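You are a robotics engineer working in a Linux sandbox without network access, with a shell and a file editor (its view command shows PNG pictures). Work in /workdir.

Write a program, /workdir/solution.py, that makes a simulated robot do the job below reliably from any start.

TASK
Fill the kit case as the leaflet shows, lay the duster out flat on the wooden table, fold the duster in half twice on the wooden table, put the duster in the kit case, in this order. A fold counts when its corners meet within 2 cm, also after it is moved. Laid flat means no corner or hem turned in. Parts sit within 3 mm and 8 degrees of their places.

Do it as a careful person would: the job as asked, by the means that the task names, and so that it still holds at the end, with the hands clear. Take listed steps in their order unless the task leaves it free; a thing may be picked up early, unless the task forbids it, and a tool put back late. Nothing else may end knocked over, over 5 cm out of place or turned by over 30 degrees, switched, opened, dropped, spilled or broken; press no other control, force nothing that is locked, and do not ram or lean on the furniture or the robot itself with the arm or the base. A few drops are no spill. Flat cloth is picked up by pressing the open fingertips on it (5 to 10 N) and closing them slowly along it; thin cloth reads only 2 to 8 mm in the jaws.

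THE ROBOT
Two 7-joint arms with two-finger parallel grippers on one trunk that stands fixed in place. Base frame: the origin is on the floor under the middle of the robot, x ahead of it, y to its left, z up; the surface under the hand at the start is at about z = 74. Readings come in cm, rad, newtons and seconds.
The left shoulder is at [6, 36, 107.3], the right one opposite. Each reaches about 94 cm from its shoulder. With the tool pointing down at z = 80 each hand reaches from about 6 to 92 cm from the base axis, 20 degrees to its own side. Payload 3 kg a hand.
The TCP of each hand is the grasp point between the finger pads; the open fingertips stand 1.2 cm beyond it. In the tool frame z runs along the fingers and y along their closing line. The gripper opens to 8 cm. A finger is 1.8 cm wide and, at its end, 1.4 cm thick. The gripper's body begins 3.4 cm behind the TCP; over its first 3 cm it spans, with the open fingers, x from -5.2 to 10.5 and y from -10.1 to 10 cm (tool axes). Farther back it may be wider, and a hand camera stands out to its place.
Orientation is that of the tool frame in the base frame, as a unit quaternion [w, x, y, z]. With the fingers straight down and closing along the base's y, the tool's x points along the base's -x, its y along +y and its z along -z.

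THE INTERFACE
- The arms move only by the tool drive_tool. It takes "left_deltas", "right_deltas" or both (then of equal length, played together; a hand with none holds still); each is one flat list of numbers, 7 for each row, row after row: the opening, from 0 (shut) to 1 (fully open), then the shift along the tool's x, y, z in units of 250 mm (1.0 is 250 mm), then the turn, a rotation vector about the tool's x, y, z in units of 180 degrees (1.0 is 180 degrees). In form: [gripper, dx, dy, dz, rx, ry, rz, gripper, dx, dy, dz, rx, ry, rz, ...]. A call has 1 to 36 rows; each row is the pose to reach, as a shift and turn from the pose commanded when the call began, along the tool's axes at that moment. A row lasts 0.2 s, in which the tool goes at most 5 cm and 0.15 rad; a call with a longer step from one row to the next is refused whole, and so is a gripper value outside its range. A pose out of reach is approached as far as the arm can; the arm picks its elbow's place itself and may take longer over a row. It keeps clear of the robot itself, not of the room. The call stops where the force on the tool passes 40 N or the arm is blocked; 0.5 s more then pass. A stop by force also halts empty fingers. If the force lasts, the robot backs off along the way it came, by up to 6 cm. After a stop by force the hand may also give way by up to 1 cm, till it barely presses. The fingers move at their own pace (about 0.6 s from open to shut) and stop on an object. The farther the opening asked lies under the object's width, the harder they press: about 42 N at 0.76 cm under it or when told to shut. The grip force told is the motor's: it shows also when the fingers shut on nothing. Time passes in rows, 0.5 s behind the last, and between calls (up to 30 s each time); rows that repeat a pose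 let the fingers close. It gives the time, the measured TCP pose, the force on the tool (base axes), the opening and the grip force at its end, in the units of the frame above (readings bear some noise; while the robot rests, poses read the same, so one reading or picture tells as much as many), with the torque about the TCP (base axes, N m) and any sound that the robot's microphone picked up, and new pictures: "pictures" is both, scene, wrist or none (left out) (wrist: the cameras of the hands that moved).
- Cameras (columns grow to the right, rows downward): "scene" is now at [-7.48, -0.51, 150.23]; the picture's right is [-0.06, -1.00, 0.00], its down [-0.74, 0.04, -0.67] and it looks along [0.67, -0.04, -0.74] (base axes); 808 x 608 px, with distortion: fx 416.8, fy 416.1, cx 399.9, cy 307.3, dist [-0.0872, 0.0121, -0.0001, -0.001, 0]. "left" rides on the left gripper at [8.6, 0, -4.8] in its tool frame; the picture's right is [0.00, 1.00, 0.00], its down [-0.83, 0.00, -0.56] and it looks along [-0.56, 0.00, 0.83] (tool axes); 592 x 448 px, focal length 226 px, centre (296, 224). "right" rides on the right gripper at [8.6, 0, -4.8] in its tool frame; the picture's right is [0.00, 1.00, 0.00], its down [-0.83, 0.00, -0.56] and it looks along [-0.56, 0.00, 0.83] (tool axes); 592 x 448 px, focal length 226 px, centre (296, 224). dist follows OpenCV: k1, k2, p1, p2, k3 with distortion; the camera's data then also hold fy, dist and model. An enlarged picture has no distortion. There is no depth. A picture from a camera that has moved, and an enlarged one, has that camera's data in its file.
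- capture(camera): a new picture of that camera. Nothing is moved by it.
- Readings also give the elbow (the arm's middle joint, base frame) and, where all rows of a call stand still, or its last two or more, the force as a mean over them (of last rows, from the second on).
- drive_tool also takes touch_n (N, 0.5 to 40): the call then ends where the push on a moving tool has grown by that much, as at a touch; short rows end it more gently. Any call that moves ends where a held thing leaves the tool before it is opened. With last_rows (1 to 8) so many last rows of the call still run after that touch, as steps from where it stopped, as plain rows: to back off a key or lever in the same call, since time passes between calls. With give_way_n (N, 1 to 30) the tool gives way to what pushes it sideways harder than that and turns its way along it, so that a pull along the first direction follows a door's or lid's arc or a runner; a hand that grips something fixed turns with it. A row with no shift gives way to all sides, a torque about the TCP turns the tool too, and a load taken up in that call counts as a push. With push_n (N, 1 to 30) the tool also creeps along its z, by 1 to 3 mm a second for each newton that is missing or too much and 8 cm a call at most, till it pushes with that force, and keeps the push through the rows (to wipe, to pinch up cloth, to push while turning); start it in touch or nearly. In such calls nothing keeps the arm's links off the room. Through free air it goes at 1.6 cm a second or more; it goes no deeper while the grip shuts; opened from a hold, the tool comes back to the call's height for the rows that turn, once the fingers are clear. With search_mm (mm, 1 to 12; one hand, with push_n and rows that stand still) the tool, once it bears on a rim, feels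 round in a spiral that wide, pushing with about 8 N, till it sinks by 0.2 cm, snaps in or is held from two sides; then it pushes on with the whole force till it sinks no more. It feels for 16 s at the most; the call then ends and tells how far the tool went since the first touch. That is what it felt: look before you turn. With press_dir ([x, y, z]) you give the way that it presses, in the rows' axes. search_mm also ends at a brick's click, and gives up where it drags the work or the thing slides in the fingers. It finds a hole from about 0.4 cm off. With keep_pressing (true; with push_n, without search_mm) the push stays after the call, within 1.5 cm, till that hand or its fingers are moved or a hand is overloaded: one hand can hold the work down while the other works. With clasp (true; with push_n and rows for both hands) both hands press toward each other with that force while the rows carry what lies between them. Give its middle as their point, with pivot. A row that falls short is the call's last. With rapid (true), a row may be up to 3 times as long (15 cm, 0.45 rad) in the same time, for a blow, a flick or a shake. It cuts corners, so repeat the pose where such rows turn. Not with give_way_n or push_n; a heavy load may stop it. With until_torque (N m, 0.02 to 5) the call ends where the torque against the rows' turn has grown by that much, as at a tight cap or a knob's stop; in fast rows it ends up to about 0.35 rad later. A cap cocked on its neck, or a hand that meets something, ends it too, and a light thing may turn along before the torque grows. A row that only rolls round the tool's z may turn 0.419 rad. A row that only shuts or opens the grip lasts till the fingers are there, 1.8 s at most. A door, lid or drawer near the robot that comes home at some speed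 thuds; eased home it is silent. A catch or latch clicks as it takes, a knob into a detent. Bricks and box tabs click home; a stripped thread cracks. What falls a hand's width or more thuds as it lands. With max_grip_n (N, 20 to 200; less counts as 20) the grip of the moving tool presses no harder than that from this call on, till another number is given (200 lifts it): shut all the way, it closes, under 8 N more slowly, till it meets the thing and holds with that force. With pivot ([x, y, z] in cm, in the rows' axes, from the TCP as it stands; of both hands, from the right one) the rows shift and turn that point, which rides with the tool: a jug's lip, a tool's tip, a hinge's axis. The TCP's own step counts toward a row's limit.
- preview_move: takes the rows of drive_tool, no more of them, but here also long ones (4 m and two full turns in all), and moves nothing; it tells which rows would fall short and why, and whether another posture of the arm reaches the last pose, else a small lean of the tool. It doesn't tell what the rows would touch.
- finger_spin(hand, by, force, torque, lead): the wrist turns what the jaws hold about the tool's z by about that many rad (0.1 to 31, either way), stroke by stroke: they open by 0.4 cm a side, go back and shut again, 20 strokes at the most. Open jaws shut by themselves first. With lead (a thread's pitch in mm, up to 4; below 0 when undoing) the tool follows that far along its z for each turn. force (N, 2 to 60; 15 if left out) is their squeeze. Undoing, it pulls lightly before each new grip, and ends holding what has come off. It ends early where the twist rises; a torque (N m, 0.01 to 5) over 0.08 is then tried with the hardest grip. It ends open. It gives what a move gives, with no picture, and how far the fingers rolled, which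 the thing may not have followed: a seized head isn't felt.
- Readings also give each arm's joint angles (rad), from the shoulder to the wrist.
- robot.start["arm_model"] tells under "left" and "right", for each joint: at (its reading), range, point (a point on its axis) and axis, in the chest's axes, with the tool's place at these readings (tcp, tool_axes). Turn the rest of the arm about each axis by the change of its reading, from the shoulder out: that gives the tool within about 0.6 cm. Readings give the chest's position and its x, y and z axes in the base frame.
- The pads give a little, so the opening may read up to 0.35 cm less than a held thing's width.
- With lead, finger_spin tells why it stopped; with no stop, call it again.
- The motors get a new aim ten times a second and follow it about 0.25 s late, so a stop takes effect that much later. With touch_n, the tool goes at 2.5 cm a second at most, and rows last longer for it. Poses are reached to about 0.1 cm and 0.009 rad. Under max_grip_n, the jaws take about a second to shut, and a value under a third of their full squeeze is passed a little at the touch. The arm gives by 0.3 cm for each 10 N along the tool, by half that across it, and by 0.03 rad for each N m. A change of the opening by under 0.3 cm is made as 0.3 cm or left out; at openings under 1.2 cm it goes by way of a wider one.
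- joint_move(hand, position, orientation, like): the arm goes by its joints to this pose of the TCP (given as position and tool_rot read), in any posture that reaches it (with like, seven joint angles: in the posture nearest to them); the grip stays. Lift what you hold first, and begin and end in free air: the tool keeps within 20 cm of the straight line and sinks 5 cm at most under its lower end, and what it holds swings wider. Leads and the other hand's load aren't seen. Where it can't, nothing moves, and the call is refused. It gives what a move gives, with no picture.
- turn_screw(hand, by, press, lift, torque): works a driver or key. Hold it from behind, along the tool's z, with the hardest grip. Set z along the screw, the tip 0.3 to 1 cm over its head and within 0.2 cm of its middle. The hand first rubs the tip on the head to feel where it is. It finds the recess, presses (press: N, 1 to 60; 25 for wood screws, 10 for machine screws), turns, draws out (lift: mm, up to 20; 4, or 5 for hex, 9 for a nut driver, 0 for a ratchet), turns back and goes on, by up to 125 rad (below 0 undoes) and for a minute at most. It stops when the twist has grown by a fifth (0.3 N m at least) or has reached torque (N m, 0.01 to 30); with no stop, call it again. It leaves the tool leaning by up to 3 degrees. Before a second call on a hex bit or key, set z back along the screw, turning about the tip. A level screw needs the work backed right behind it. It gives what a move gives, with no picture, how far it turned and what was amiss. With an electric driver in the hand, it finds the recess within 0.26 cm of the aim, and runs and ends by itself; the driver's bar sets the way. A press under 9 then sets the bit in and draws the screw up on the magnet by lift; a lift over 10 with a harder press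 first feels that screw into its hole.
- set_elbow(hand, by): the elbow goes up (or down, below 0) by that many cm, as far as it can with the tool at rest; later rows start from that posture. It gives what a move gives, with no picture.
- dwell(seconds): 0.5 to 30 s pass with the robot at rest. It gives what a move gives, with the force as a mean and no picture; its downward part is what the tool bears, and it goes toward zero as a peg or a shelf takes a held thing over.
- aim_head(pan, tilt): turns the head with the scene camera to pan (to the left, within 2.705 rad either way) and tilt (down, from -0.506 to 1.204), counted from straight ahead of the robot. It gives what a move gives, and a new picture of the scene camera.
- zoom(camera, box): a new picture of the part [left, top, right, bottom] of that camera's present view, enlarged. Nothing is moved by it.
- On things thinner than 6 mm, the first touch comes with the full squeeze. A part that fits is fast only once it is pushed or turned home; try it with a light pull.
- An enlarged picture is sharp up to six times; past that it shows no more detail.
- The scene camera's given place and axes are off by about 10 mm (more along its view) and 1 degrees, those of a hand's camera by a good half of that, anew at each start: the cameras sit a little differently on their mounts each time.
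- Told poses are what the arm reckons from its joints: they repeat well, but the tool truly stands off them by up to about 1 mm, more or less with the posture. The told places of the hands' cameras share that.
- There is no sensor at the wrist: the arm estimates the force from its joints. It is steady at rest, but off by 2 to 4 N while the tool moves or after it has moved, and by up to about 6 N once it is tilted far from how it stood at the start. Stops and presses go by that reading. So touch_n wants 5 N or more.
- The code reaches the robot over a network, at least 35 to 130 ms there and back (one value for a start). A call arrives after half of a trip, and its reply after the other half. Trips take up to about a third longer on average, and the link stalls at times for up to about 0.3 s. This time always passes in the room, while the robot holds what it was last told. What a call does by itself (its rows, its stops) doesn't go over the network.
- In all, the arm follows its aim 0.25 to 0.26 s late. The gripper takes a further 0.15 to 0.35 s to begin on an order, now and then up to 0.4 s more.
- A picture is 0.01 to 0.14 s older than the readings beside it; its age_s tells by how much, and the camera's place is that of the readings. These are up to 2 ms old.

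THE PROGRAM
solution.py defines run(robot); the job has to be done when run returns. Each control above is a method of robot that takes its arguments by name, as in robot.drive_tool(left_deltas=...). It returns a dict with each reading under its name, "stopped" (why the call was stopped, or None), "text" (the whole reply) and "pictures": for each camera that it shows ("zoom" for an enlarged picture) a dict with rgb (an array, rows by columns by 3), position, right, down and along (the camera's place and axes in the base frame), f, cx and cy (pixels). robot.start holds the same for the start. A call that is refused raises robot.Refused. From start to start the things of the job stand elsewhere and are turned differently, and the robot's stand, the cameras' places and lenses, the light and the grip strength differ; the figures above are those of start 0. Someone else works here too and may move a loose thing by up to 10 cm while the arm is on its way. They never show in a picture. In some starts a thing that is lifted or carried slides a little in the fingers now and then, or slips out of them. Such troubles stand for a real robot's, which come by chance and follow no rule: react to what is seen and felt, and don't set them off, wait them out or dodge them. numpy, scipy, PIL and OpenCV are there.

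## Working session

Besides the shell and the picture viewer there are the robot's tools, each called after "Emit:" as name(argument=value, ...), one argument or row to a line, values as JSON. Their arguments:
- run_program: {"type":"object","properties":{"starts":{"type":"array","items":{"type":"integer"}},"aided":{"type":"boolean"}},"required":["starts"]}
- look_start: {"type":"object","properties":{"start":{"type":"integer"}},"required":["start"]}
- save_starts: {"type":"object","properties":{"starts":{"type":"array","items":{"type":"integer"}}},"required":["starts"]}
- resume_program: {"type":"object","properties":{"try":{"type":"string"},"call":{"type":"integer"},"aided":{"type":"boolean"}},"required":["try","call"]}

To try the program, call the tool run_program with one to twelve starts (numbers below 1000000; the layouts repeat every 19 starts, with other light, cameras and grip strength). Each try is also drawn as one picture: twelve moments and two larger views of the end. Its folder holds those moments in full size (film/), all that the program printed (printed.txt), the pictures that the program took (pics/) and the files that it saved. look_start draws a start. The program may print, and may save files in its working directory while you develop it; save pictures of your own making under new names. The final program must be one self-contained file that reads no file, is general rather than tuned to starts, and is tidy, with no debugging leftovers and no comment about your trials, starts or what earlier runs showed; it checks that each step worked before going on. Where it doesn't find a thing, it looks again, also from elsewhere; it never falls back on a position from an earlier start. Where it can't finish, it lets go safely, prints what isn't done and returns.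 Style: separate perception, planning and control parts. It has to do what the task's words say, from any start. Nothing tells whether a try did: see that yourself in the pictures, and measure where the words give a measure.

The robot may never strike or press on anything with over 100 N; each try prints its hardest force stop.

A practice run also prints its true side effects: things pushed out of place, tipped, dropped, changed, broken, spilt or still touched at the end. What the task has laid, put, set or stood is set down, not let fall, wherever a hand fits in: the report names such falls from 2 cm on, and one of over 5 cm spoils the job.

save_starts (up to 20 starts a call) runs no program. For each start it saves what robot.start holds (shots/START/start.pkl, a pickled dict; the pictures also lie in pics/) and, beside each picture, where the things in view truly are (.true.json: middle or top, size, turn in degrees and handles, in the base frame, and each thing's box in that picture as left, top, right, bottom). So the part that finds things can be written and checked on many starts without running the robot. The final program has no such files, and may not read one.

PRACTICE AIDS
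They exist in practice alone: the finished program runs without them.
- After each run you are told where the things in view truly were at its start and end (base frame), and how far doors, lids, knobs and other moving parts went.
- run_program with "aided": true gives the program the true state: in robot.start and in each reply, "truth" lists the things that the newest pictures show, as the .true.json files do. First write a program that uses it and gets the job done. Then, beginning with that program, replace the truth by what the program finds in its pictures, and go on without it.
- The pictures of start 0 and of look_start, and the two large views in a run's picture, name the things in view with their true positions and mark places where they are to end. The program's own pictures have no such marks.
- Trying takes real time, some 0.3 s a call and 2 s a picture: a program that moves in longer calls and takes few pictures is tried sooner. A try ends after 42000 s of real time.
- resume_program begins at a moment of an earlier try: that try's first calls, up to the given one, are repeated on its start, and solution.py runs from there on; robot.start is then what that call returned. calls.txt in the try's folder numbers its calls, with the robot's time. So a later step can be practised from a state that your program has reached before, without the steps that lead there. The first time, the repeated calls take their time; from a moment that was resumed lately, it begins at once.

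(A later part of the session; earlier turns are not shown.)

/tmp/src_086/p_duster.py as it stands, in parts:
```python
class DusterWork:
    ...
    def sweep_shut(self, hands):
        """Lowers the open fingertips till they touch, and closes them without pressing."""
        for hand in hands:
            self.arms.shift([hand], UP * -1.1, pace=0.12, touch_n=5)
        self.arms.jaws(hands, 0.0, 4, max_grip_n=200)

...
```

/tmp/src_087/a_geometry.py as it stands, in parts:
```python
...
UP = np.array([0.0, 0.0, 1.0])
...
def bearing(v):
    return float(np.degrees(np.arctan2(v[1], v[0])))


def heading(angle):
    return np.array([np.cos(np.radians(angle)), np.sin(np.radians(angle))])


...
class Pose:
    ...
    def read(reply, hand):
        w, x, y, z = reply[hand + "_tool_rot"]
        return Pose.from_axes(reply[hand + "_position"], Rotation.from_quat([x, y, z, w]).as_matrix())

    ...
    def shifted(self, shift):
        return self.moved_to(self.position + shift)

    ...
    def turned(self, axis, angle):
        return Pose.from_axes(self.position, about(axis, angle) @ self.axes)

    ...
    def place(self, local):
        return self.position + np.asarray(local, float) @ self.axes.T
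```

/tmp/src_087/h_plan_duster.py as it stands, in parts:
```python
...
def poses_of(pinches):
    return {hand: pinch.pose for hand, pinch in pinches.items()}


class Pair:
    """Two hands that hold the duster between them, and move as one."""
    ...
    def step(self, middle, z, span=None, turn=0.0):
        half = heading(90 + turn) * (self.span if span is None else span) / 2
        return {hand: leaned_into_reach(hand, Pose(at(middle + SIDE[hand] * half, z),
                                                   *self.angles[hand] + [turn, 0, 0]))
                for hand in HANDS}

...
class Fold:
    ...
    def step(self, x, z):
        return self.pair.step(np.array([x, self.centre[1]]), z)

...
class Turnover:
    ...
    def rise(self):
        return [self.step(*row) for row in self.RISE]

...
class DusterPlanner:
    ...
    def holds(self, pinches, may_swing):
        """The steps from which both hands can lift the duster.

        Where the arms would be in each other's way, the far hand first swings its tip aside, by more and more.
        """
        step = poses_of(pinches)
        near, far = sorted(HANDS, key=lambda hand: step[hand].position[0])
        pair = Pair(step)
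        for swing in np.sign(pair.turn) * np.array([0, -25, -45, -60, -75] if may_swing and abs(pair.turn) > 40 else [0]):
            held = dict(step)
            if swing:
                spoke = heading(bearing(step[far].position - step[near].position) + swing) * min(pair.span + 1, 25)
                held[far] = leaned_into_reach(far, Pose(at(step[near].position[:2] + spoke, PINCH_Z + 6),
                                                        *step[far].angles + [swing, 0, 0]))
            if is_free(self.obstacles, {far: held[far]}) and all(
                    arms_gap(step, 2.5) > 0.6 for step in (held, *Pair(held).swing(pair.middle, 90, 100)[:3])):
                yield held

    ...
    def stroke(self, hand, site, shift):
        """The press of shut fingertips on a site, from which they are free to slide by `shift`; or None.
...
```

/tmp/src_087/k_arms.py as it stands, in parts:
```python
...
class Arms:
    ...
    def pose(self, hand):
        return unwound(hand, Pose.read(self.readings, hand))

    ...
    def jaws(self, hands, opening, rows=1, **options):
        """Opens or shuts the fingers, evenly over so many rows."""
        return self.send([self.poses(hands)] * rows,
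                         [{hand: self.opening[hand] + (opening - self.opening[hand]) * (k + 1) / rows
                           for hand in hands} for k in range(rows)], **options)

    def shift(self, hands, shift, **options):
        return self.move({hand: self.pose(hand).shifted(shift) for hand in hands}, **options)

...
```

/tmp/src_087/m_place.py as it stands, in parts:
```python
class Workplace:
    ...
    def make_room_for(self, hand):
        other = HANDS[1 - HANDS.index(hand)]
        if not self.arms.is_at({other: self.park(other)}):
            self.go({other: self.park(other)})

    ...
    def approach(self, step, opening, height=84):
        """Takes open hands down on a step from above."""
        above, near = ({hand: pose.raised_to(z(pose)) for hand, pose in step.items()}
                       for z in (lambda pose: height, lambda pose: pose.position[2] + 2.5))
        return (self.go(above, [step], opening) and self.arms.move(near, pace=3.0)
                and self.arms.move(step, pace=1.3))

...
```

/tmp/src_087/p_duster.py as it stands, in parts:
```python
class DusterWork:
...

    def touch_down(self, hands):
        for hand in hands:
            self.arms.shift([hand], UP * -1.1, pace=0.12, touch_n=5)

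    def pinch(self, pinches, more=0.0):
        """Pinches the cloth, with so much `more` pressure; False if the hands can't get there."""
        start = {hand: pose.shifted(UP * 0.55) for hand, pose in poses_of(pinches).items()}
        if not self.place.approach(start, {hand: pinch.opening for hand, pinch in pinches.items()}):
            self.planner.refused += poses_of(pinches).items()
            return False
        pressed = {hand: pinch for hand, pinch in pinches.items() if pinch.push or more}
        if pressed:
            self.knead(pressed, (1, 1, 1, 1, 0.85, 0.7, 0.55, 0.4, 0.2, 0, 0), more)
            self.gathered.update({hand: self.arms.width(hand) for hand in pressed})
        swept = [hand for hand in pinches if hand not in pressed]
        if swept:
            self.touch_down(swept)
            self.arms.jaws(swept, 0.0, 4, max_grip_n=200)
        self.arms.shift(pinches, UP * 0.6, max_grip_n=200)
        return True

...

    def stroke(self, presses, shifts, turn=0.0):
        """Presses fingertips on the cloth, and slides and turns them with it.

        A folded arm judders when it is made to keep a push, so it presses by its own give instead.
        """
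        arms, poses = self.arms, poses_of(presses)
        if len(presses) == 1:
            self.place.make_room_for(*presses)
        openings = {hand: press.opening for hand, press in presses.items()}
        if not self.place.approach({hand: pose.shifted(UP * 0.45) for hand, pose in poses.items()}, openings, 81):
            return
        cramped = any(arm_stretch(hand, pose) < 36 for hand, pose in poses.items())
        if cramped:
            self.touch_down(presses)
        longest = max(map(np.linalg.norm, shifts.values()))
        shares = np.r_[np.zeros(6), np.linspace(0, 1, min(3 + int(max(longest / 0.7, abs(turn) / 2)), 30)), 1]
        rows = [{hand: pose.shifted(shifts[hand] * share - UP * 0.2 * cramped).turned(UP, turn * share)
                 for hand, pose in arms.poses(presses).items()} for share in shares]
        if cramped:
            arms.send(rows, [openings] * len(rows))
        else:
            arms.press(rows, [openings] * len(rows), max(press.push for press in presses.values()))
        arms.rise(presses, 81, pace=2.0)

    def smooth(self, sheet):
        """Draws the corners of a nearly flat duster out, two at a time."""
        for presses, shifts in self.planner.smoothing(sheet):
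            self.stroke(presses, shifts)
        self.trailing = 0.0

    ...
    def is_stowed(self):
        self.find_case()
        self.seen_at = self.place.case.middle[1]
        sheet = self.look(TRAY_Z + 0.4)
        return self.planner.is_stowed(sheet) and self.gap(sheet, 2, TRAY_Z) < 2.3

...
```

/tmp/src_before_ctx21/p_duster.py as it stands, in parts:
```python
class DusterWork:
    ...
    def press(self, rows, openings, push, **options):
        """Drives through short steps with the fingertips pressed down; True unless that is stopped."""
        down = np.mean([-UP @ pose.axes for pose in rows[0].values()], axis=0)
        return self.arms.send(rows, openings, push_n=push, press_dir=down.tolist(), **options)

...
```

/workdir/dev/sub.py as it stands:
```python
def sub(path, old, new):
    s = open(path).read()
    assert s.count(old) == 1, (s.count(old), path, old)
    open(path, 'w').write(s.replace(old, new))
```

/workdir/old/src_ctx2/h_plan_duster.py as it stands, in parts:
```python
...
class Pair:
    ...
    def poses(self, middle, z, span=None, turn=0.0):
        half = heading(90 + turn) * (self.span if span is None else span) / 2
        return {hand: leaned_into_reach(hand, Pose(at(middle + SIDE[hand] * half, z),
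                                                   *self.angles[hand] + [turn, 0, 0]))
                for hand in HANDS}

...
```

Emit:
run_program(
  starts=[2,4,5,12,13,15,17,21],
  aided=true,
)

```text
start 2: the program ran to its end; ended at 209 s after 121 calls; force stops 2, the hardest at 40 N; side effects: none; picture: runs/088_start2/film.png
truly, at the start (base frame, cm): contact fluid bottle middle [45.0, -57.0, 78.3], turned -132.0 degrees; swab tube middle [70.4, -60.9, 78.3], turned -67.0 degrees; polish tin middle [76.8, -51.9, 76.8], turned -117.0 degrees; dust brush middle [58.1, -61.4, 77.8], turned -55.0 degrees; cleaning cartridge middle [45.8, -64.0, 77.3], turned -150.0 degrees; duster middle [53.9, 13.9, 76.3], its own corners [[52.9, 7.3, 74.1], [42.3, 11.8, 74.1], [56.3, 11.0, 80.0], [65.8, 10.7, 74.1]], 21% lying open; wooden table top [65.0, -11.5, 74.0], turned 90.0 degrees; kit case top [45.7, -39.0, 74.4], turned 90.0 degrees; leaflet middle [78.6, -15.1, 87.3], turned -84.0 degrees; kit case middle [50.0, -39.0, 76.0], turned -90.0 degrees
truly, at the end (base frame, cm): contact fluid bottle middle [45.0, -57.0, 78.3], turned -132.0 degrees; swab tube middle [70.4, -60.9, 78.3], turned -67.0 degrees; polish tin middle [76.8, -51.9, 76.8], turned -117.0 degrees; dust brush middle [58.1, -61.4, 77.8], turned -55.0 degrees; cleaning cartridge middle [45.8, -64.0, 77.3], turned -150.0 degrees; duster middle [53.9, 13.9, 76.3], its own corners [[52.9, 7.3, 74.1], [42.3, 11.8, 74.1], [56.3, 11.0, 80.0], [65.8, 10.7, 74.1]], 21% lying open; wooden table top [65.0, -11.5, 74.0], turned 90.0 degrees; kit case top [45.7, -39.0, 74.4], turned 90.0 degrees; kit case middle [50.0, -39.0, 76.0], turned -90.0 degrees; grey supply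 plug middle [51.0, 55.9, 74.6], turned -180.0 degrees

start 4: the program ran to its end; ended at 207 s after 122 calls; force stops 2, the hardest at 40 N; side effects: none; picture: runs/088_start4/film.png
truly, at the start (base frame, cm): contact fluid bottle middle [46.1, -61.3, 78.3], turned -86.0 degrees; swab tube middle [65.8, -58.1, 78.3], turned 113.0 degrees; polish tin middle [38.8, -61.4, 76.8], turned 128.0 degrees; dust brush middle [46.2, -54.9, 77.8], turned -90.0 degrees; cleaning cartridge middle [74.5, -60.2, 77.3], turned 81.0 degrees; duster middle [58.6, 15.0, 75.9], its own corners [[55.3, 8.7, 74.1], [46.8, 16.4, 74.7], [61.1, 11.7, 78.4], [67.6, 7.0, 74.5]], 22% lying open; wooden table top [65.0, -11.5, 74.0], turned 90.0 degrees; kit case top [45.7, -39.0, 74.4], turned 90.0 degrees; leaflet middle [77.6, -9.7, 87.3], turned -90.0 degrees; kit case middle [50.0, -39.0, 76.0], turned -90.0 degrees
truly, at the end (base frame, cm): contact fluid bottle middle [46.1, -61.3, 78.3], turned -86.0 degrees; polish tin middle [38.8, -61.4, 76.8], turned 128.0 degrees; dust brush middle [46.2, -54.9, 77.8], turned -90.0 degrees; duster middle [58.6, 15.0, 75.9], its own corners [[55.3, 8.7, 74.1], [46.8, 16.4, 74.7], [61.1, 11.7, 78.4], [67.6, 7.0, 74.5]], 22% lying open; wooden table top [65.0, -11.5, 74.0], turned 90.0 degrees; kit case top [45.7, -39.0, 74.4], turned 90.0 degrees; kit case middle [50.0, -39.0, 76.0], turned -90.0 degrees; grey supply plug middle [51.0, 55.9, 74.6], turned -180.0 degrees; leaflet middle [77.6, -9.7, 87.3], turned -90.0 degrees

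start 5: the program ran to its end; ended at 209 s after 126 calls; force stops 1, the hardest at 40 N; side effects: none; picture: runs/088_start5/film.png
truly, at the start (base frame, cm): contact fluid bottle middle [42.9, -75.0, 78.3], turned 29.0 degrees; swab tube middle [37.5, -67.2, 78.3], turned -101.0 degrees; polish tin middle [79.7, -67.6, 76.8], turned -94.0 degrees; dust brush middle [48.9, -69.4, 77.8], turned -101.0 degrees; cleaning cartridge middle [69.4, -71.5, 77.3], turned -70.0 degrees; duster middle [59.5, 15.6, 76.4], its own corners [[56.2, 10.4, 74.1], [48.2, 18.0, 74.1], [62.5, 12.9, 80.1], [63.0, 8.5, 74.1]], 20% lying open; wooden table top [65.0, -21.5, 74.0], turned 90.0 degrees; kit case top [45.7, -49.0, 74.4], turned 90.0 degrees
truly, at the end (base frame, cm): duster middle [59.5, 15.6, 76.4], its own corners [[56.2, 10.4, 74.1], [48.2, 18.0, 74.1], [62.5, 12.9, 80.1], [63.0, 8.5, 74.1]], 20% lying open; wooden table top [65.0, -21.5, 74.0], turned 90.0 degrees; kit case top [45.7, -49.0, 74.4], turned 90.0 degrees; grey supply plug middle [51.0, 45.9, 74.6], turned -180.0 degrees; kit case middle [50.0, -49.0, 76.0], turned -90.0 degrees; red phono plug middle [46.0, 59.0, 74.6], turned -180.0 degrees

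start 12: the program ran to its end; ended at 207 s after 121 calls; force stops 3, the hardest at 40 N; side effects: none; picture: runs/088_start12/film.png
truly, at the start (base frame, cm): contact fluid bottle middle [55.8, -57.5, 78.3], turned -1.0 degrees; swab tube middle [45.2, -54.2, 78.3], turned 139.0 degrees; polish tin middle [76.1, -45.5, 76.8], turned -103.0 degrees; dust brush middle [50.9, -59.1, 77.8], turned -118.0 degrees; cleaning cartridge middle [63.1, -54.4, 77.3], turned 39.0 degrees; duster middle [54.5, 15.4, 76.2], its own corners [[50.3, 10.3, 74.1], [43.9, 20.7, 74.1], [56.3, 12.1, 78.9], [61.0, 3.2, 74.1]], 23% lying open; wooden table top [65.0, -11.5, 74.0], turned 90.0 degrees; kit case top [45.7, -39.0, 74.4], turned 90.0 degrees; kit case middle [50.0, -39.0, 76.0], turned -90.0 degrees; leaflet middle [79.1, -12.0, 87.3], turned -87.0 degrees
truly, at the end (base frame, cm): contact fluid bottle middle [55.8, -57.5, 78.3], turned -1.0 degrees; swab tube middle [45.2, -54.2, 78.3], turned 139.0 degrees; polish tin middle [76.1, -45.5, 76.8], turned -103.0 degrees; dust brush middle [50.9, -59.1, 77.8], turned -118.0 degrees; cleaning cartridge middle [63.1, -54.4, 77.3], turned 39.0 degrees; duster middle [54.5, 15.4, 76.2], its own corners [[50.3, 10.3, 74.1], [43.9, 20.7, 74.1], [56.3, 12.1, 78.9], [61.0, 3.2, 74.1]], 23% lying open; wooden table top [65.0, -11.5, 74.0], turned 90.0 degrees; kit case top [45.7, -39.0, 74.4], turned 90.0 degrees; kit case middle [50.0, -39.0, 76.0], turned -90.0 degrees; grey supply plug middle [51.0, 55.9, 74.6], turned -180.0 degrees

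start 13: the program ran to its end; ended at 223 s after 122 calls; force stops 1, the hardest at 40 N; side effects: none; picture: runs/088_start13/film.png
truly, at the start (base frame, cm): contact fluid bottle middle [56.4, -69.9, 78.3], turned -35.0 degrees; swab tube middle [41.7, -74.0, 78.3], turned 39.0 degrees; polish tin middle [66.4, -69.8, 76.8], turned 5.0 degrees; dust brush middle [45.2, -65.8, 77.8], turned -61.0 degrees; cleaning cartridge middle [70.7, -58.3, 77.3], turned -166.0 degrees; duster middle [56.8, 15.5, 76.3], its own corners [[53.4, 10.6, 74.1], [46.2, 12.2, 74.1], [60.5, 14.7, 79.9], [65.8, 11.9, 74.1]], 20% lying open; wooden table top [65.0, -21.5, 74.0], turned 90.0 degrees; kit case top [45.7, -49.0, 74.4], turned 90.0 degrees; kit case middle [50.0, -49.0, 76.0], turned -90.0 degrees; leaflet middle [82.1, -24.4, 87.3], turned -88.0 degrees
truly, at the end (base frame, cm): contact fluid bottle middle [56.4, -69.9, 78.3], turned -35.0 degrees; swab tube middle [41.7, -74.0, 78.3], turned 39.0 degrees; polish tin middle [66.4, -69.8, 76.8], turned 5.0 degrees; dust brush middle [45.2, -65.8, 77.8], turned -61.0 degrees; cleaning cartridge middle [70.7, -58.3, 77.3], turned -166.0 degrees; duster middle [56.8, 15.5, 76.3], its own corners [[53.4, 10.6, 74.1], [46.2, 12.2, 74.1], [60.5, 14.7, 79.9], [65.8, 11.9, 74.1]], 20% lying open; wooden table top [65.0, -21.5, 74.0], turned 90.0 degrees; kit case top [45.7, -49.0, 74.4], turned 90.0 degrees; grey supply plug middle [51.0, 45.9, 74.6], turned -180.0 degrees; kit case middle [50.0, -49.0, 76.0], turned -90.0 degrees; red phono plug middle [46.0, 59.0, 74.6], turned -180.0 degrees

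start 15: the program ran to its end; ended at 220 s after 121 calls; force stops 0; side effects: none; picture: runs/088_start15/film.png
truly, at the start (base frame, cm): contact fluid bottle middle [69.9, -41.8, 78.3], turned 125.0 degrees; swab tube middle [64.2, -39.6, 78.3], turned 54.0 degrees; polish tin middle [51.5, -57.0, 76.8], turned -15.0 degrees; dust brush middle [43.1, -51.0, 77.8], turned -65.0 degrees; cleaning cartridge middle [33.4, -51.1, 77.3], turned -24.0 degrees; duster middle [54.4, 27.2, 76.1], its own corners [[51.0, 23.1, 74.1], [42.4, 29.6, 74.1], [59.0, 24.9, 78.6], [62.6, 19.3, 74.1]], 23% lying open; wooden table top [60.0, -6.5, 74.0], turned 90.0 degrees; kit case top [40.7, -34.0, 74.4], turned 90.0 degrees; leaflet middle [75.6, -5.7, 87.3], turned -80.0 degrees; kit case middle [45.0, -34.0, 76.0], turned -90.0 degrees
truly, at the end (base frame, cm): contact fluid bottle middle [69.9, -41.8, 78.3], turned 125.0 degrees; swab tube middle [64.2, -39.6, 78.3], turned 54.0 degrees; polish tin middle [51.5, -57.0, 76.8], turned -15.0 degrees; dust brush middle [43.1, -51.0, 77.8], turned -65.0 degrees; cleaning cartridge middle [33.4, -51.1, 77.3], turned -24.0 degrees; duster middle [54.4, 27.2, 76.1], its own corners [[51.0, 23.1, 74.1], [42.4, 29.6, 74.1], [59.0, 24.9, 78.6], [62.6, 19.3, 74.1]], 23% lying open; wooden table top [60.0, -6.5, 74.0], turned 90.0 degrees; kit case middle [45.0, -34.0, 76.0], turned -90.0 degrees; grey supply plug middle [46.0, 60.9, 74.6], turned -180.0 degrees; leaflet middle [75.6, -5.7, 87.3], turned -80.0 degrees

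start 17: the program ran to its end; ended at 210 s after 123 calls; force stops 1, the hardest at 40 N; side effects: none; picture: runs/088_start17/film.png
truly, at the start (base frame, cm): contact fluid bottle middle [73.6, -58.9, 78.3], turned -154.0 degrees; swab tube middle [33.0, -59.4, 78.3], turned 47.0 degrees; polish tin middle [33.5, -68.2, 76.8], turned 140.0 degrees; dust brush middle [49.1, -58.5, 77.8], turned -70.0 degrees; cleaning cartridge middle [65.1, -61.2, 77.3], turned -3.0 degrees; duster middle [48.2, 10.9, 76.3], its own corners [[45.2, 5.5, 74.1], [37.6, 14.9, 74.1], [50.2, 7.6, 79.2], [53.1, 1.0, 74.5]], 20% lying open; wooden table top [60.0, -16.5, 74.0], turned 90.0 degrees; kit case top [40.7, -44.0, 74.4], turned 90.0 degrees; kit case middle [45.0, -44.0, 76.0], turned -90.0 degrees; leaflet middle [78.8, -23.6, 87.3], turned -99.0 degrees
truly, at the end (base frame, cm): contact fluid bottle middle [73.6, -58.9, 78.3], turned -154.0 degrees; swab tube middle [33.0, -59.4, 78.3], turned 47.0 degrees; dust brush middle [49.1, -58.5, 77.8], turned -70.0 degrees; cleaning cartridge middle [65.1, -61.2, 77.3], turned -3.0 degrees; duster middle [48.2, 10.9, 76.3], its own corners [[45.2, 5.5, 74.1], [37.6, 14.9, 74.1], [50.2, 7.6, 79.2], [53.1, 1.0, 74.5]], 20% lying open; wooden table top [60.0, -16.5, 74.0], turned 90.0 degrees; kit case top [40.7, -44.0, 74.4], turned 90.0 degrees; kit case middle [45.0, -44.0, 76.0], turned -90.0 degrees; grey supply plug middle [46.0, 50.9, 74.6], turned -180.0 degrees; grey supply plug middle [56.0, 48.9, 74.6], turned -180.0 degrees; red phono plug middle [41.0, 64.0, 74.6], turned -180.0 degrees; white phono plug middle [51.0, 60.0, 74.6], turned -180.0 degrees

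start 21: the program ran to its end; ended at 218 s after 122 calls; force stops 1, the hardest at 40 N; side effects: none; picture: runs/088_start21/film.png
truly, at the start (base frame, cm): contact fluid bottle middle [45.0, -57.0, 78.3], turned -132.0 degrees; swab tube middle [70.4, -60.9, 78.3], turned -67.0 degrees; polish tin middle [76.8, -51.9, 76.8], turned -117.0 degrees; dust brush middle [58.1, -61.4, 77.8], turned -55.0 degrees; cleaning cartridge middle [45.8, -64.0, 77.3], turned -150.0 degrees; duster middle [53.9, 13.9, 76.3], its own corners [[52.9, 7.3, 74.1], [42.3, 11.8, 74.1], [56.3, 11.0, 80.0], [65.8, 10.7, 74.1]], 21% lying open; wooden table top [65.0, -11.5, 74.0], turned 90.0 degrees; kit case top [45.7, -39.0, 74.4], turned 90.0 degrees; kit case middle [50.0, -39.0, 76.0], turned -90.0 degrees
truly, at the end (base frame, cm): contact fluid bottle middle [45.0, -57.0, 78.3], turned -132.0 degrees; swab tube middle [70.4, -60.9, 78.3], turned -67.0 degrees; polish tin middle [76.8, -51.9, 76.8], turned -117.0 degrees; dust brush middle [58.1, -61.4, 77.8], turned -55.0 degrees; cleaning cartridge middle [45.8, -64.0, 77.3], turned -150.0 degrees; duster middle [53.9, 13.9, 76.3], its own corners [[52.9, 7.3, 74.1], [42.3, 11.8, 74.1], [56.3, 11.0, 80.0], [65.8, 10.7, 74.1]], 21% lying open; wooden table top [65.0, -11.5, 74.0], turned 90.0 degrees; kit case top [45.7, -39.0, 74.4], turned 90.0 degrees; kit case middle [50.0, -39.0, 76.0], turned -90.0 degrees; grey supply plug middle [51.0, 55.9, 74.6], turned -180.0 degrees
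```

```bash
cd /workdir; grep -h "^VAR" runs/088_*/log.txt | cut -c1-110 | sed -E 's/row [0-9]+/row N/' | sort | uniq -c; grep -h "STOP" runs/088_*/log.txt | sed -E "s/, 'press_dir[^}]*//" | cut -c1-200 | head -14
```

```text
     22 VAR base ok
      2 VAR base stopped in row N (right hand): the force on the tool passed its limit at 40 N (the reading
     24 VAR open1.5 ok
     20 VAR open4 ok
      4 VAR open4 stopped in row N (right hand): the force on the tool passed its limit at 40 N (the reading
     24 VAR out ok
     23 VAR pitch0 ok
      1 VAR pitch0 stopped in row N (right hand): the force on the tool passed its limit at 40 N (the reading
     23 VAR push3 ok
      1 VAR push3 stopped in row N (right hand): the force on the tool passed its limit at 40 N (the readin
     22 VAR radial ok
      2 VAR radial stopped in row N (right hand): the force on the tool passed its limit at 40 N (the reading
     23 VAR yaw127 ok
      1 VAR yaw127 stopped in row N (right hand): the force on the tool passed its limit at 40 N (the reading
   #60 t=107.4 r13 {'push_n': 6} r [ 33.67 -13.69  75.33] a=[0 8 0] F=[1 1 0] w=4.0 e=-8 STOP in row 6 (right hand): the force on the tool passed its limit at 40 N (the readings are from after the
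   #90 t=155.0 r13 {'push_n': 3} r [ 31.24 -14.87  75.36] a=[0 8 0] F=[ 0 -1  0] w=0.0 e=-7 STOP in row 13 (right hand): the force on the tool passed its limit at 40 N (the readings are from after th
   #100 t=174.5 r13 {'push_n': 6} r [ 32.98 -14.85  75.36] a=[0 8 0] F=[ 1 -1  0] w=4.0 e=-8 STOP in row 5 (right hand): the force on the tool passed its limit at 40 N (the readings are from after the
   #40 t=74.5 r13 {'push_n': 6} r [ 32.16 -14.75  75.35] a=[37  8  0] F=[ 1 -1  1] w=1.01 e=-8 STOP in row 7 (right hand): the force on the tool passed its limit at 40 N (the readings are from after t
   #91 t=155.2 r13 {'push_n': 6} r [ 33.5  -13.72  75.34] a=[0 8 0] F=[1 0 1] w=0.0 e=-8 STOP in row 6 (right hand): the force on the tool passed its limit at 40 N (the readings are from after the
   #5 t=10.1 r13 {'push_n': 6} r [ 33.84 -14.55  75.31] a=[37  8  0] F=[0 0 1] w=0.0 e=-7 STOP in row 7 (right hand): the force on the tool passed its limit at 40 N (the readings are from after the
   #55 t=93.5 r13 {'push_n': 6} r [ 33.07 -13.2   75.31] a=[0 8 0] F=[-1  0  0] w=0.0 e=-8 STOP in row 6 (right hand): the force on the tool passed its limit at 40 N (the readings are from after the
   #116 t=208.9 r13 {'push_n': 6} r [ 32.   -13.7   75.27] a=[0 0 0] F=[1 1 0] w=0.86 e=-6 STOP in row 5 (right hand): the force on the tool passed its limit at 40 N (the readings are from after the
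   #5 t=9.2 r13 {'push_n': 6} r [ 32.68 -13.72  75.36] a=[0 8 0] F=[0 0 0] w=4.0 e=-6 STOP in row 5 (right hand): the force on the tool passed its limit at 40 N (the readings are from after the
   #30 t=50.9 r13 {'push_n': 6} r [ 32.61 -14.62  75.24] a=[127   0   0] F=[-1  0  0] w=0.99 e=-10 STOP in row 5 (right hand): the force on the tool passed its limit at 40 N (the readings are from aft
   #125 t=207.7 r13 {'push_n': 6} r [ 33.46 -13.65  75.31] a=[0 8 0] F=[ 2 -1  1] w=4.01 e=10 STOP in row 9 (right hand): the force on the tool passed its limit at 40 N (the readings are from after th
```

```bash
cd /workdir; python3 - <<'E'
exec(open('dev/sub.py').read())
p='src/p_duster.py'
s=open(p).read()
a=s.index('    def stroke(self, presses'); b=s.index('    def smooth(self, sheet)')
s=s[:a]+'''    def stroke(self, presses, shifts, turn=0.0):
        """Presses fingertips on the cloth, and slides and turns them with it."""
        if len(presses) == 1:
            self.place.make_room_for(*presses)
        start = {hand: pose.shifted(UP * 0.45) for hand, pose in poses_of(presses).items()}
        openings = {hand: press.opening for hand, press in presses.items()}
        if self.place.approach(start, openings, 81):
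            now, longest = self.arms.poses(presses), max(map(np.linalg.norm, shifts.values()))
            shares = np.r_[np.zeros(6), np.linspace(0, 1, min(3 + int(max(longest / 0.7, abs(turn) / 2)), 29)), 1]
            rows = [{hand: pose.shifted(shifts[hand] * share).turned(UP, turn * share) for hand, pose in now.items()}
                    for share in shares]
            self.arms.press(rows, [openings] * len(rows), max(press.push for press in presses.values()))
            self.arms.rise(presses, 81, pace=2.0)

'''+s[b:]
open(p,'w').write(s)
sub(p,'''    def touch_down(self, hands):
        for hand in hands:
            self.arms.shift([hand], UP * -1.1, pace=0.12, touch_n=5)
''','''    def sweep_shut(self, hands):
        """Lowers the open fingertips till they touch, and closes them without pressing."""
        for hand in hands:
            self.arms.shift([hand], UP * -1.1, pace=0.12, touch_n=5)
        self.arms.jaws(hands, 0.0, 4, max_grip_n=200)
''')
sub(p,'''            self.touch_down(swept)
            self.arms.jaws(swept, 0.0, 4, max_grip_n=200)
''','''            self.sweep_shut(swept)
''')
sub(p,'TRAY_Z) < 2.3','TRAY_Z) < 2.2')
p='src/h_plan_duster.py'
sub(p,'''        pair = Pair(step)
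        for swing in np.sign(pair.turn) * np.array([0, -25, -45, -60, -75] if may_swing and abs(pair.turn) > 40 else [0]):
            held = dict(step)
            if swing:
                spoke = heading(bearing(step[far].position - step[near].position) + swing) * min(pair.span + 1, 25)
''','''        pair, moves = Pair(step), [(0, 0)]
        if may_swing and abs(pair.turn) > 40:
            moves += itertools.product(np.sign(pair.turn) * np.array([-25, -45, -60, -75]), (1.0, 4.5))
        for swing, stretch in moves:
            held = dict(step)
            if swing:
                spoke = heading(bearing(step[far].position - step[near].position) + swing)
                spoke *= min(pair.span, 24) + stretch
''')
E
cat src/a_geometry.py src/b_pictures.py src/d_table.py; sed -n 1,145p src/e_sheet.py
```

```text
"""Fill the cleaning kit, lay the duster flat, fold it twice and put it in the case.

Lengths are in cm, angles in degrees, and places in the robot's base frame.
The file has four parts: geometry, perception, planning and control.
"""
import contextlib
import copy
import itertools

import cv2
import numpy as np
from scipy import ndimage, optimize, spatial
from scipy.spatial.transform import Rotation

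# =====================================================================================
# Geometry
# =====================================================================================

TABLE_Z = 74.0
FINGERTIP = 1.2                      # the fingertips' reach beyond the TCP
HANDS = ("left", "right")
SIDE = {"left": 1.0, "right": -1.0}
UP = np.array([0.0, 0.0, 1.0])


def unit(v):
    v = np.asarray(v, float)
    return v / max(np.linalg.norm(v), 1e-9)


def dist(a, b):
    return float(np.linalg.norm(np.asarray(a, float) - np.asarray(b, float)))


def at(point, z):
    """The point with the same x and y at height z."""
    return np.array([point[0], point[1], z], float)


def bearing(v):
    return float(np.degrees(np.arctan2(v[1], v[0])))


def heading(angle):
    return np.array([np.cos(np.radians(angle)), np.sin(np.radians(angle))])


def perp(v):
    return np.array([-v[1], v[0]], float)


def wrap(angle, period=360.0):
    return (angle + period / 2) % period - period / 2


def about(axis, angle):
    return Rotation.from_rotvec(unit(axis) * np.radians(angle)).as_matrix()


def turn_between(a, b):
    return Rotation.from_matrix(a.T @ b).as_rotvec()


def continued(before, turn):
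    """The rotation vector `turn`, told the long way round if that goes on from `before`."""
    return min(turn, turn - 2 * np.pi * unit(turn), key=lambda other: dist(other, before))


class Pose:
    """The place and attitude of a tool.

    With no pitch and roll the fingers point down and the hand's camera looks toward the
    bearing `yaw`; the fingers close across that bearing. A positive pitch leans the hand
    away from its camera's side, and roll leans it along its closing line.
    """
    DOWN = np.diag([-1.0, 1.0, -1.0])

    def __init__(self, position, yaw=0.0, pitch=0.0, roll=0.0):
        self.position = np.array(position, float)
        self.angles = np.array([yaw, pitch, roll], float)
        self.yaw = float(yaw)
        self.axes = Rotation.from_euler("ZYX", self.angles, degrees=True).as_matrix() @ self.DOWN

    @staticmethod
    def from_axes(position, axes):
        return Pose(position, *Rotation.from_matrix(axes @ Pose.DOWN).as_euler("ZYX", degrees=True))

    @staticmethod
    def read(reply, hand):
        w, x, y, z = reply[hand + "_tool_rot"]
        return Pose.from_axes(reply[hand + "_position"], Rotation.from_quat([x, y, z, w]).as_matrix())

    def moved_to(self, position):
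        return Pose(position, *self.angles)

    def shifted(self, shift):
        return self.moved_to(self.position + shift)

    def raised_to(self, z):
        return self.moved_to(at(self.position, z))

    def turned(self, axis, angle):
        return Pose.from_axes(self.position, about(axis, angle) @ self.axes)

    def toward(self, other, share):
        return Pose(self.position + (other.position - self.position) * share,
                    *(self.angles + (other.angles - self.angles) * share))

    def place(self, local):
        return self.position + np.asarray(local, float) @ self.axes.T


# =====================================================================================
# Perception
# =====================================================================================

class Picture:
    """A picture free of distortion, with the place and axes of its camera."""

    def __init__(self, rgb, position, axes, f, centre):
        self.rgb, self.position, self.axes, self.f, self.centre = rgb, position, axes, f, centre

    @staticmethod
    def read(data):
        axes = Rotation.from_matrix([data["right"], data["down"], data["along"]]).as_matrix()
        return Picture(np.ascontiguousarray(data["rgb"], np.float32),
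                       np.array(data["position"], float), axes, data["f"],
                       np.array([data["cx"], data["cy"]]))

    def remounted(self, mount):
        """The same picture from a camera shifted (cm) and turned (rad) along its own axes."""
        return Picture(self.rgb, self.position + mount[:3] @ self.axes,
                       Rotation.from_rotvec(mount[3:6]).as_matrix() @ self.axes,
                       self.f, self.centre)

    def tinted(self, gains):
        return Picture(self.rgb * np.float32(gains), self.position, self.axes, self.f, self.centre)

    def above_fingers(self):
        """The part of a hand's whole picture that its fingers leave free."""
        return Picture(self.rgb[:int(0.645 * len(self.rgb))], self.position, self.axes, self.f, self.centre)

    def painted(self, things, colour):
        """The picture with convex things, given by points, painted over."""
        rgb = self.rgb.copy()
        for points in things:
            cv2.fillConvexPoly(rgb, cv2.convexHull(np.int32(self.project(points))), colour.tolist())
        return Picture(rgb, self.position, self.axes, self.f, self.centre)

    @property
    def size(self):
        return np.array(self.rgb.shape[1::-1])

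    def project(self, points):
        seen = (np.asarray(points, float) - self.position) @ self.axes.T
        return self.f * seen[..., :2] / np.maximum(seen[..., 2:], 1e-2) + self.centre

    def rays(self, pixels):
        flat = (np.asarray(pixels, float) - self.centre) / self.f
        return np.concatenate([flat, np.ones_like(flat[..., :1])], -1) @ self.axes

    def on_level(self, pixels, z):
        rays = self.rays(pixels)
        return self.position + rays * (z - self.position[2]) / np.minimum(rays[..., 2:], -1e-6)

    def shows(self, pixels, margin=1.0):
        return np.all((pixels > margin) & (pixels < self.size - margin), axis=-1)

    def sample(self, pixels, image=None):
        where = np.float32(pixels - 0.5)
        return cv2.remap(self.rgb if image is None else image, where[..., 0], where[..., 1],
                         cv2.INTER_LINEAR)

    def box_round(self, points, margin=6):
        pixels = self.project(points)
        low = np.clip(pixels.min(0) - margin, 0, self.size - 16)
        high = np.clip(pixels.max(0) + margin, low + 16, self.size)
        return [int(v) for v in (*low, *high)]


class Plan:
    """A level plane as seen from straight above: rows run along x, columns along y."""

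    def __init__(self, picture, low, high, z, cell):
        self.low, self.cell = np.array(low, float), cell
        x, y = np.meshgrid(np.arange(low[0], high[0], cell), np.arange(low[1], high[1], cell),
                           indexing="ij")
        self.places = np.stack([x, y], -1)
        pixels = picture.project(np.stack([x, y, np.full_like(x, z)], -1))
        self.seen = picture.shows(pixels)
        self.rgb = picture.sample(pixels)


def trace_edges(picture, image, points, normals, reach, signed=True):
    """Finds a model's edges in `image`, within `reach` cm along their normals.

    With `signed`, only steps that rise along the normal count. Returns for each point the
    pixel of the edge, the direction across it, the pixels per cm and the step's strength.
    """
    start = picture.project(points)
    along = (picture.project(points + normals * 0.01) - start) / 0.01
    scale = np.linalg.norm(along, axis=1)
    offsets = np.linspace(-reach, reach, 41)
    pixels = start[:, None] + along[:, None] * offsets[None, :, None]
    profile = picture.sample(pixels, image).reshape(len(points), len(offsets), -1)
    blur = np.clip(0.7 / (np.median(scale) * (offsets[1] - offsets[0])), 0.7, 6)
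    slope = ndimage.gaussian_filter1d(profile, blur, axis=1, order=1, mode="nearest") * blur
    slope = np.maximum(slope[..., 0], 0) if signed else np.linalg.norm(slope, axis=2)
    best = np.argmax(slope * (1 - 0.4 * (offsets / reach) ** 2), axis=1).clip(1, len(offsets) - 2)
    before, peak, after = (slope[np.arange(len(points)), best + k] for k in (-1, 0, 1))
    between = np.clip(0.5 * (after - before) / np.maximum(2 * peak - before - after, 1e-6), -1, 1)
    found = offsets[best] + between * (offsets[1] - offsets[0])
    strength = peak * picture.shows(pixels).all(1) * (np.abs(found) < 0.9 * reach)
    return start + along * found[:, None], along / scale[:, None], scale, strength


def brightness(rgb):
    return rgb.mean(-1)


def blueness(rgb):
    return (rgb[..., 2] - rgb[..., 0]) / (rgb[..., 2] + rgb[..., 0] + 20)


def largest_patch(mask, weight=None):
    labels, count = ndimage.label(mask)
    if count == 0:
        return mask
    sizes = ndimage.sum(mask if weight is None else weight, labels, np.arange(1, count + 1))
    return labels == 1 + np.argmax(sizes)


LEAFLET_WIDTH, LEAFLET_HEIGHT, LEAFLET_DEPTH, LEAFLET_LEAN = 42.0, 26.5, 19.5, 27.0
WOOD = np.float32([160, 125, 85])    # the table's colour, to which pictures are balanced


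def hues(rgb):
    """Colour without brightness."""
    return np.log((rgb[..., [0, 2]] + 4) / (rgb[..., [1]] + 4))


def wood_gains(picture):
    """The gains that give the table in this picture its standard colour."""
    rgb = cv2.blur(picture.rgb, (5, 5))[::3, ::3].reshape(-1, 3)
    hue = hues(rgb)
    brown = (hue[:, 0] > 0.1) & (hue[:, 0] < 0.5) & (hue[:, 1] < -0.18) & (hue[:, 1] > -0.8)
    return WOOD / np.median(rgb[brown], axis=0) if brown.sum() > 200 else np.ones(3)


def is_wood(rgb):
    return np.all(np.abs(hues(rgb) - hues(WOOD)) < [0.11, 0.2], axis=-1) & (brightness(rgb) > 55)


class Table:
    """The edges of the table top, and the foot of the leaflet that stands on it."""

    def __init__(self, pictures):
        plans = [Plan(picture, (10, -100), (130, 80), TABLE_Z, 0.3) for picture in pictures]
        wood = np.any([is_wood(plan.rgb) & plan.seen for plan in plans], axis=0)
        wood = ndimage.binary_opening(wood, iterations=3)
        wood &= largest_patch(ndimage.binary_dilation(wood, iterations=10))
        places = plans[0].places
        rows, columns = (np.flatnonzero(wood.sum(axis) > 40) for axis in (1, 0))
        self.found = len(rows) > 100 and len(columns) > 300
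        if not self.found:
            return
        self.front = places[int(np.percentile(wood[:, columns].argmax(0), 60)), 0, 0]
        self.back = places[rows[-1], 0, 0]
        self.left = places[0, columns[-1], 1]
        inside = columns[0] + 5      # the wood goes on into the wall's shade, where only its tint tells it
        tint = np.min([blueness(plan.rgb) * plan.seen for plan in plans], axis=0)[wood[:, inside], :inside]
        wall = np.percentile(tint, 35, axis=0) > 0.65 * blueness(WOOD)
        self.right = places[0, np.flatnonzero(wall).max(initial=0), 1] + plans[0].cell / 2
        paper = sum(plan.seen * (brightness(plan.rgb) > 135) * (np.abs(hues(plan.rgb)[..., 1]) < 0.17)
                    for plan in plans) / np.maximum(sum(plan.seen * 1.0 for plan in plans), 1)
        self.leaflet, match = self.match_leaflet(plans[0], paper * self.holds(places, 1.0))
        self.found = match > 0.3

    def holds(self, points, margin=0.0):
        low, high = np.array([self.front, self.right]), np.array([self.back, self.left])
        return np.all((points[..., :2] > low + margin) & (points[..., :2] < high - margin), axis=-1)

    @staticmethod
    def match_leaflet(plan, paper):
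        """The right and left end of the straight edge at which the paper begins, and the match."""
        best = (0.0, None)
        x, y = np.meshgrid(*[np.arange(-24, 24.1, plan.cell)] * 2, indexing="ij")
        for slant in np.arange(-30, 31, 1.5):
            back = heading(slant)
            behind, along = x * back[0] + y * back[1], np.abs(y * back[0] - x * back[1])
            strip = (behind > 0) & (behind < 2) & (along < LEAFLET_WIDTH / 2)
            before = (behind < 0) & (behind > -2) & (along < LEAFLET_WIDTH / 2)
            kernel = np.float32(strip / strip.sum() - before / before.sum())
            scores = cv2.filter2D(np.float32(paper), -1, kernel, borderType=cv2.BORDER_CONSTANT)
            if scores.max() > best[0]:
                middle = plan.places[np.unravel_index(scores.argmax(), scores.shape)] - 0.5 * back
                best = (scores.max(), middle + np.outer([-0.5, 0.5], perp(back)) * LEAFLET_WIDTH)
        return best[1], best[0]

    def hidden(self, eye, places, z):
        """Whether the leaflet, or the table under it, is what is seen from `eye` toward places at height z."""
        right, left = self.leaflet
        back = -perp(unit(left - right))
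        corners = [at(end + back * depth, TABLE_Z + up) for end in (right, left) for depth, up in (
            (0, 0), (LEAFLET_DEPTH, 0), (LEAFLET_HEIGHT * np.tan(np.radians(LEAFLET_LEAN)), LEAFLET_HEIGHT))]
        shadow = [(eye + (corner - eye) * (eye[2] - z) / max(eye[2] - corner[2], 1.0))[:2] for corner in corners]
        faces = spatial.ConvexHull(shadow).equations
        return np.all(places @ faces[:, :2].T + faces[:, 2] < 0, axis=-1)

    def clear_to(self, right, left):
        """How far back the table is bare of the leaflet between these two values of y."""
        foot = np.linspace(*self.leaflet, 43)
        return min([self.back, *foot[(foot[:, 1] > right) & (foot[:, 1] < left), 0]])


DUSTER_SIDE = 33.3
HALF_FOLD = DUSTER_SIDE / 2
OUTLINE_STEP = 0.25


class Tip:
    """A convex corner of the duster's outline; `crisp` if two hems lie flat and meet in it."""

    def __init__(self, index, place, angle, inward, runs=(0.0, 0.0), crisp=False):
        self.index, self.place, self.angle, self.inward = index, place, angle, inward
        self.runs, self.crisp = runs, crisp

    def shifted(self, shift):
        return Tip(self.index, self.place + shift, self.angle, self.inward)


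class Sheet:
    """The duster's outline as it is seen from above."""

    def __init__(self, plan, threshold):
        self.low, self.cell = plan.low, plan.cell
        blue = cv2.GaussianBlur(blueness(plan.rgb), (0, 0), 1) * plan.seen
        mask = ndimage.binary_opening(blue > threshold, iterations=2)
        mask = ndimage.binary_fill_holes(largest_patch(mask, blue > 0.33))
        self.area = mask.sum() * self.cell ** 2
        self.found = self.area > 60
        if not self.found:
            return
        self.middle = plan.places[mask].mean(0)
        self.inside = self.cell * np.where(mask, ndimage.distance_transform_edt(mask) - 0.5,
                                           0.5 - ndimage.distance_transform_edt(~mask))
        self.outline = self.trace(mask)
        self.tips = self.find_tips()

    def trace(self, mask):
        """Evenly spaced points round the mask, counter-clockwise."""
        contours = cv2.findContours(np.uint8(mask), cv2.RETR_EXTERNAL, cv2.CHAIN_APPROX_NONE)[0]
        ring = self.low + self.cell * max(contours, key=len)[:, 0, ::-1]
        if cv2.contourArea(np.float32(ring), True) < 0:
            ring = ring[::-1]
        ring = ndimage.uniform_filter1d(ring, 3, axis=0, mode="wrap")
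        way = np.r_[0, np.cumsum(np.linalg.norm(np.diff(ring, axis=0), axis=1))]
        steps = np.arange(0, way[-1], OUTLINE_STEP)
        return np.stack([np.interp(steps, way, ring[:, k]) for k in (0, 1)], 1)

    def depth(self, points):
        """How far points lie inside the outline."""
        cells = (np.asarray(points, float)[..., :2] - self.low) / self.cell
        return ndimage.map_coordinates(self.inside, np.moveaxis(np.atleast_2d(cells), -1, 0),
                                       order=1, cval=-9.0)

    def stretch(self, first, count):
        return self.outline[(first + np.sign(count) * np.arange(abs(count) + 1)) % len(self.outline)]

    @staticmethod
    def bulge(line):
        """How far a stretch of the outline strays from its chord."""
        return float(np.abs((line - line[0]) @ perp(unit(line[-1] - line[0]))).max())

    def straight_run(self, index, way):
        count = 8
        while count < 150 and self.bulge(self.stretch(index, way * (count + 4))) < 0.8:
            count += 4
        return count * OUTLINE_STEP

    def find_tips(self, span=12):
        ahead, behind = (np.roll(self.outline, k, 0) - self.outline for k in (-span, span))
        angles = np.degrees(np.arctan2(behind[:, 1], behind[:, 0])
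                            - np.arctan2(ahead[:, 1], ahead[:, 0])) % 360
        sharpest = ndimage.minimum_filter1d(angles, 2 * span + 1, mode="wrap")
        return [Tip(i, self.outline[i], angles[i], heading(bearing(ahead[i]) + angles[i] / 2),
                    (self.straight_run(i, -1), self.straight_run(i, 1)), self.is_crisp(i))
                for i in np.flatnonzero((angles == sharpest) & (angles < 140))]

    def is_crisp(self, index):
        sides = [self.stretch(index + 4 * way, 28 * way) for way in (-1, 1)]
        normals = [perp(unit(side[-6:].mean(0) - side[:6].mean(0))) for side in sides]
        across = [side @ normal for side, normal in zip(sides, normals)]
        apex = np.linalg.lstsq(normals, np.mean(across, axis=1), rcond=None)[0]
        return (max(np.abs(values - values.mean()).max() for values in across) < 0.19
                and abs(normals[0] @ normals[1]) < 0.3 and dist(apex, self.outline[index]) < 0.55)

    def tip_near(self, point):
        return min(self.tips, key=lambda tip: dist(tip.place, point[:2]))

    def tip_at(self, index):
        """Any point of the outline, treated as a tip."""
        index %= len(self.outline)
        along = unit(self.stretch(index, 8)[-1] - self.stretch(index, -8)[-1])
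        return Tip(index, self.outline[index], 180.0, perp(along))

    def quadrilateral(self):
        """The corners of the four straight lines that most of the outline follows.

        They run counter-clockwise from the far right one.
        """
        box = cv2.boxPoints(cv2.minAreaRect(np.float32(self.outline)))
        angles = wrap(bearing(box[1] - box[0]), 90) + np.array([0.0, 90, 180, 270])
        offsets = (self.outline @ heading(angles)).max(0)
        for _ in range(3):
            side = (self.outline @ heading(angles) - offsets).argmax(1)
            fit = optimize.least_squares(
                lambda q: np.r_[(self.outline * heading(q[4:][side]).T).sum(1) - q[side],
                                (q[4:] - angles) / 20],
                [*offsets, *angles], loss="soft_l1", f_scale=0.2).x
            offsets, angles = fit[:4], fit[4:]
        return np.array([np.linalg.solve(heading(angles[[k - 1, k]]).T, offsets[[k - 1, k]])
                         for k in range(4)])

    def folded_corners(self):
        """The corners of the folded duster. The near ones are reckoned from the far, since they may droop."""
        corners = self.quadrilateral()
        for far, near in ((0, 3), (1, 2)):
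            corners[near] = corners[far] + unit(corners[near] - corners[far]) * HALF_FOLD
        return corners

    def sides(self):
        corners = self.quadrilateral()
        return np.linalg.norm(corners - np.roll(corners, 1, 0), axis=1)

    def bluntness(self):
        """How far the outline keeps away from a corner of its four sides, at its worst."""
        return float(-self.depth(self.quadrilateral()).min())

    def shortfall(self):
        """How far the outline falls short of the duster's full spread, at its worst."""
        corners = self.quadrilateral()
        rim = np.linspace(corners, np.roll(corners, 1, 0), 20).reshape(-1, 2)
        return float(max(-self.depth(rim).min(), (DUSTER_SIDE - self.sides().min()) * 0.6))

    def measures(self, least, most):
        """Whether the right, far, left and near side and the area lie between these bounds."""
        sizes = np.r_[self.sides(), self.area]
        return bool(np.all((sizes > least) & (sizes < most)))

    def is_half(self):
        """Whether the outline is that of the duster neatly folded once, along the table's edge."""
        return self.measures([16.0, 32.5, 16.0, 32.5, 535], [17.1, 34.1, 17.1, 34.2, 572])

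    def is_quarter(self, leeway=0.0):
        """Whether the outline is that of the duster neatly folded twice, within so much leeway."""
        return self.measures([16.1 - leeway] * 4 + [274 - 9 * leeway], np.add([17.3, 17.3, 17.6, 17.3, 292], leeway / 2))
```

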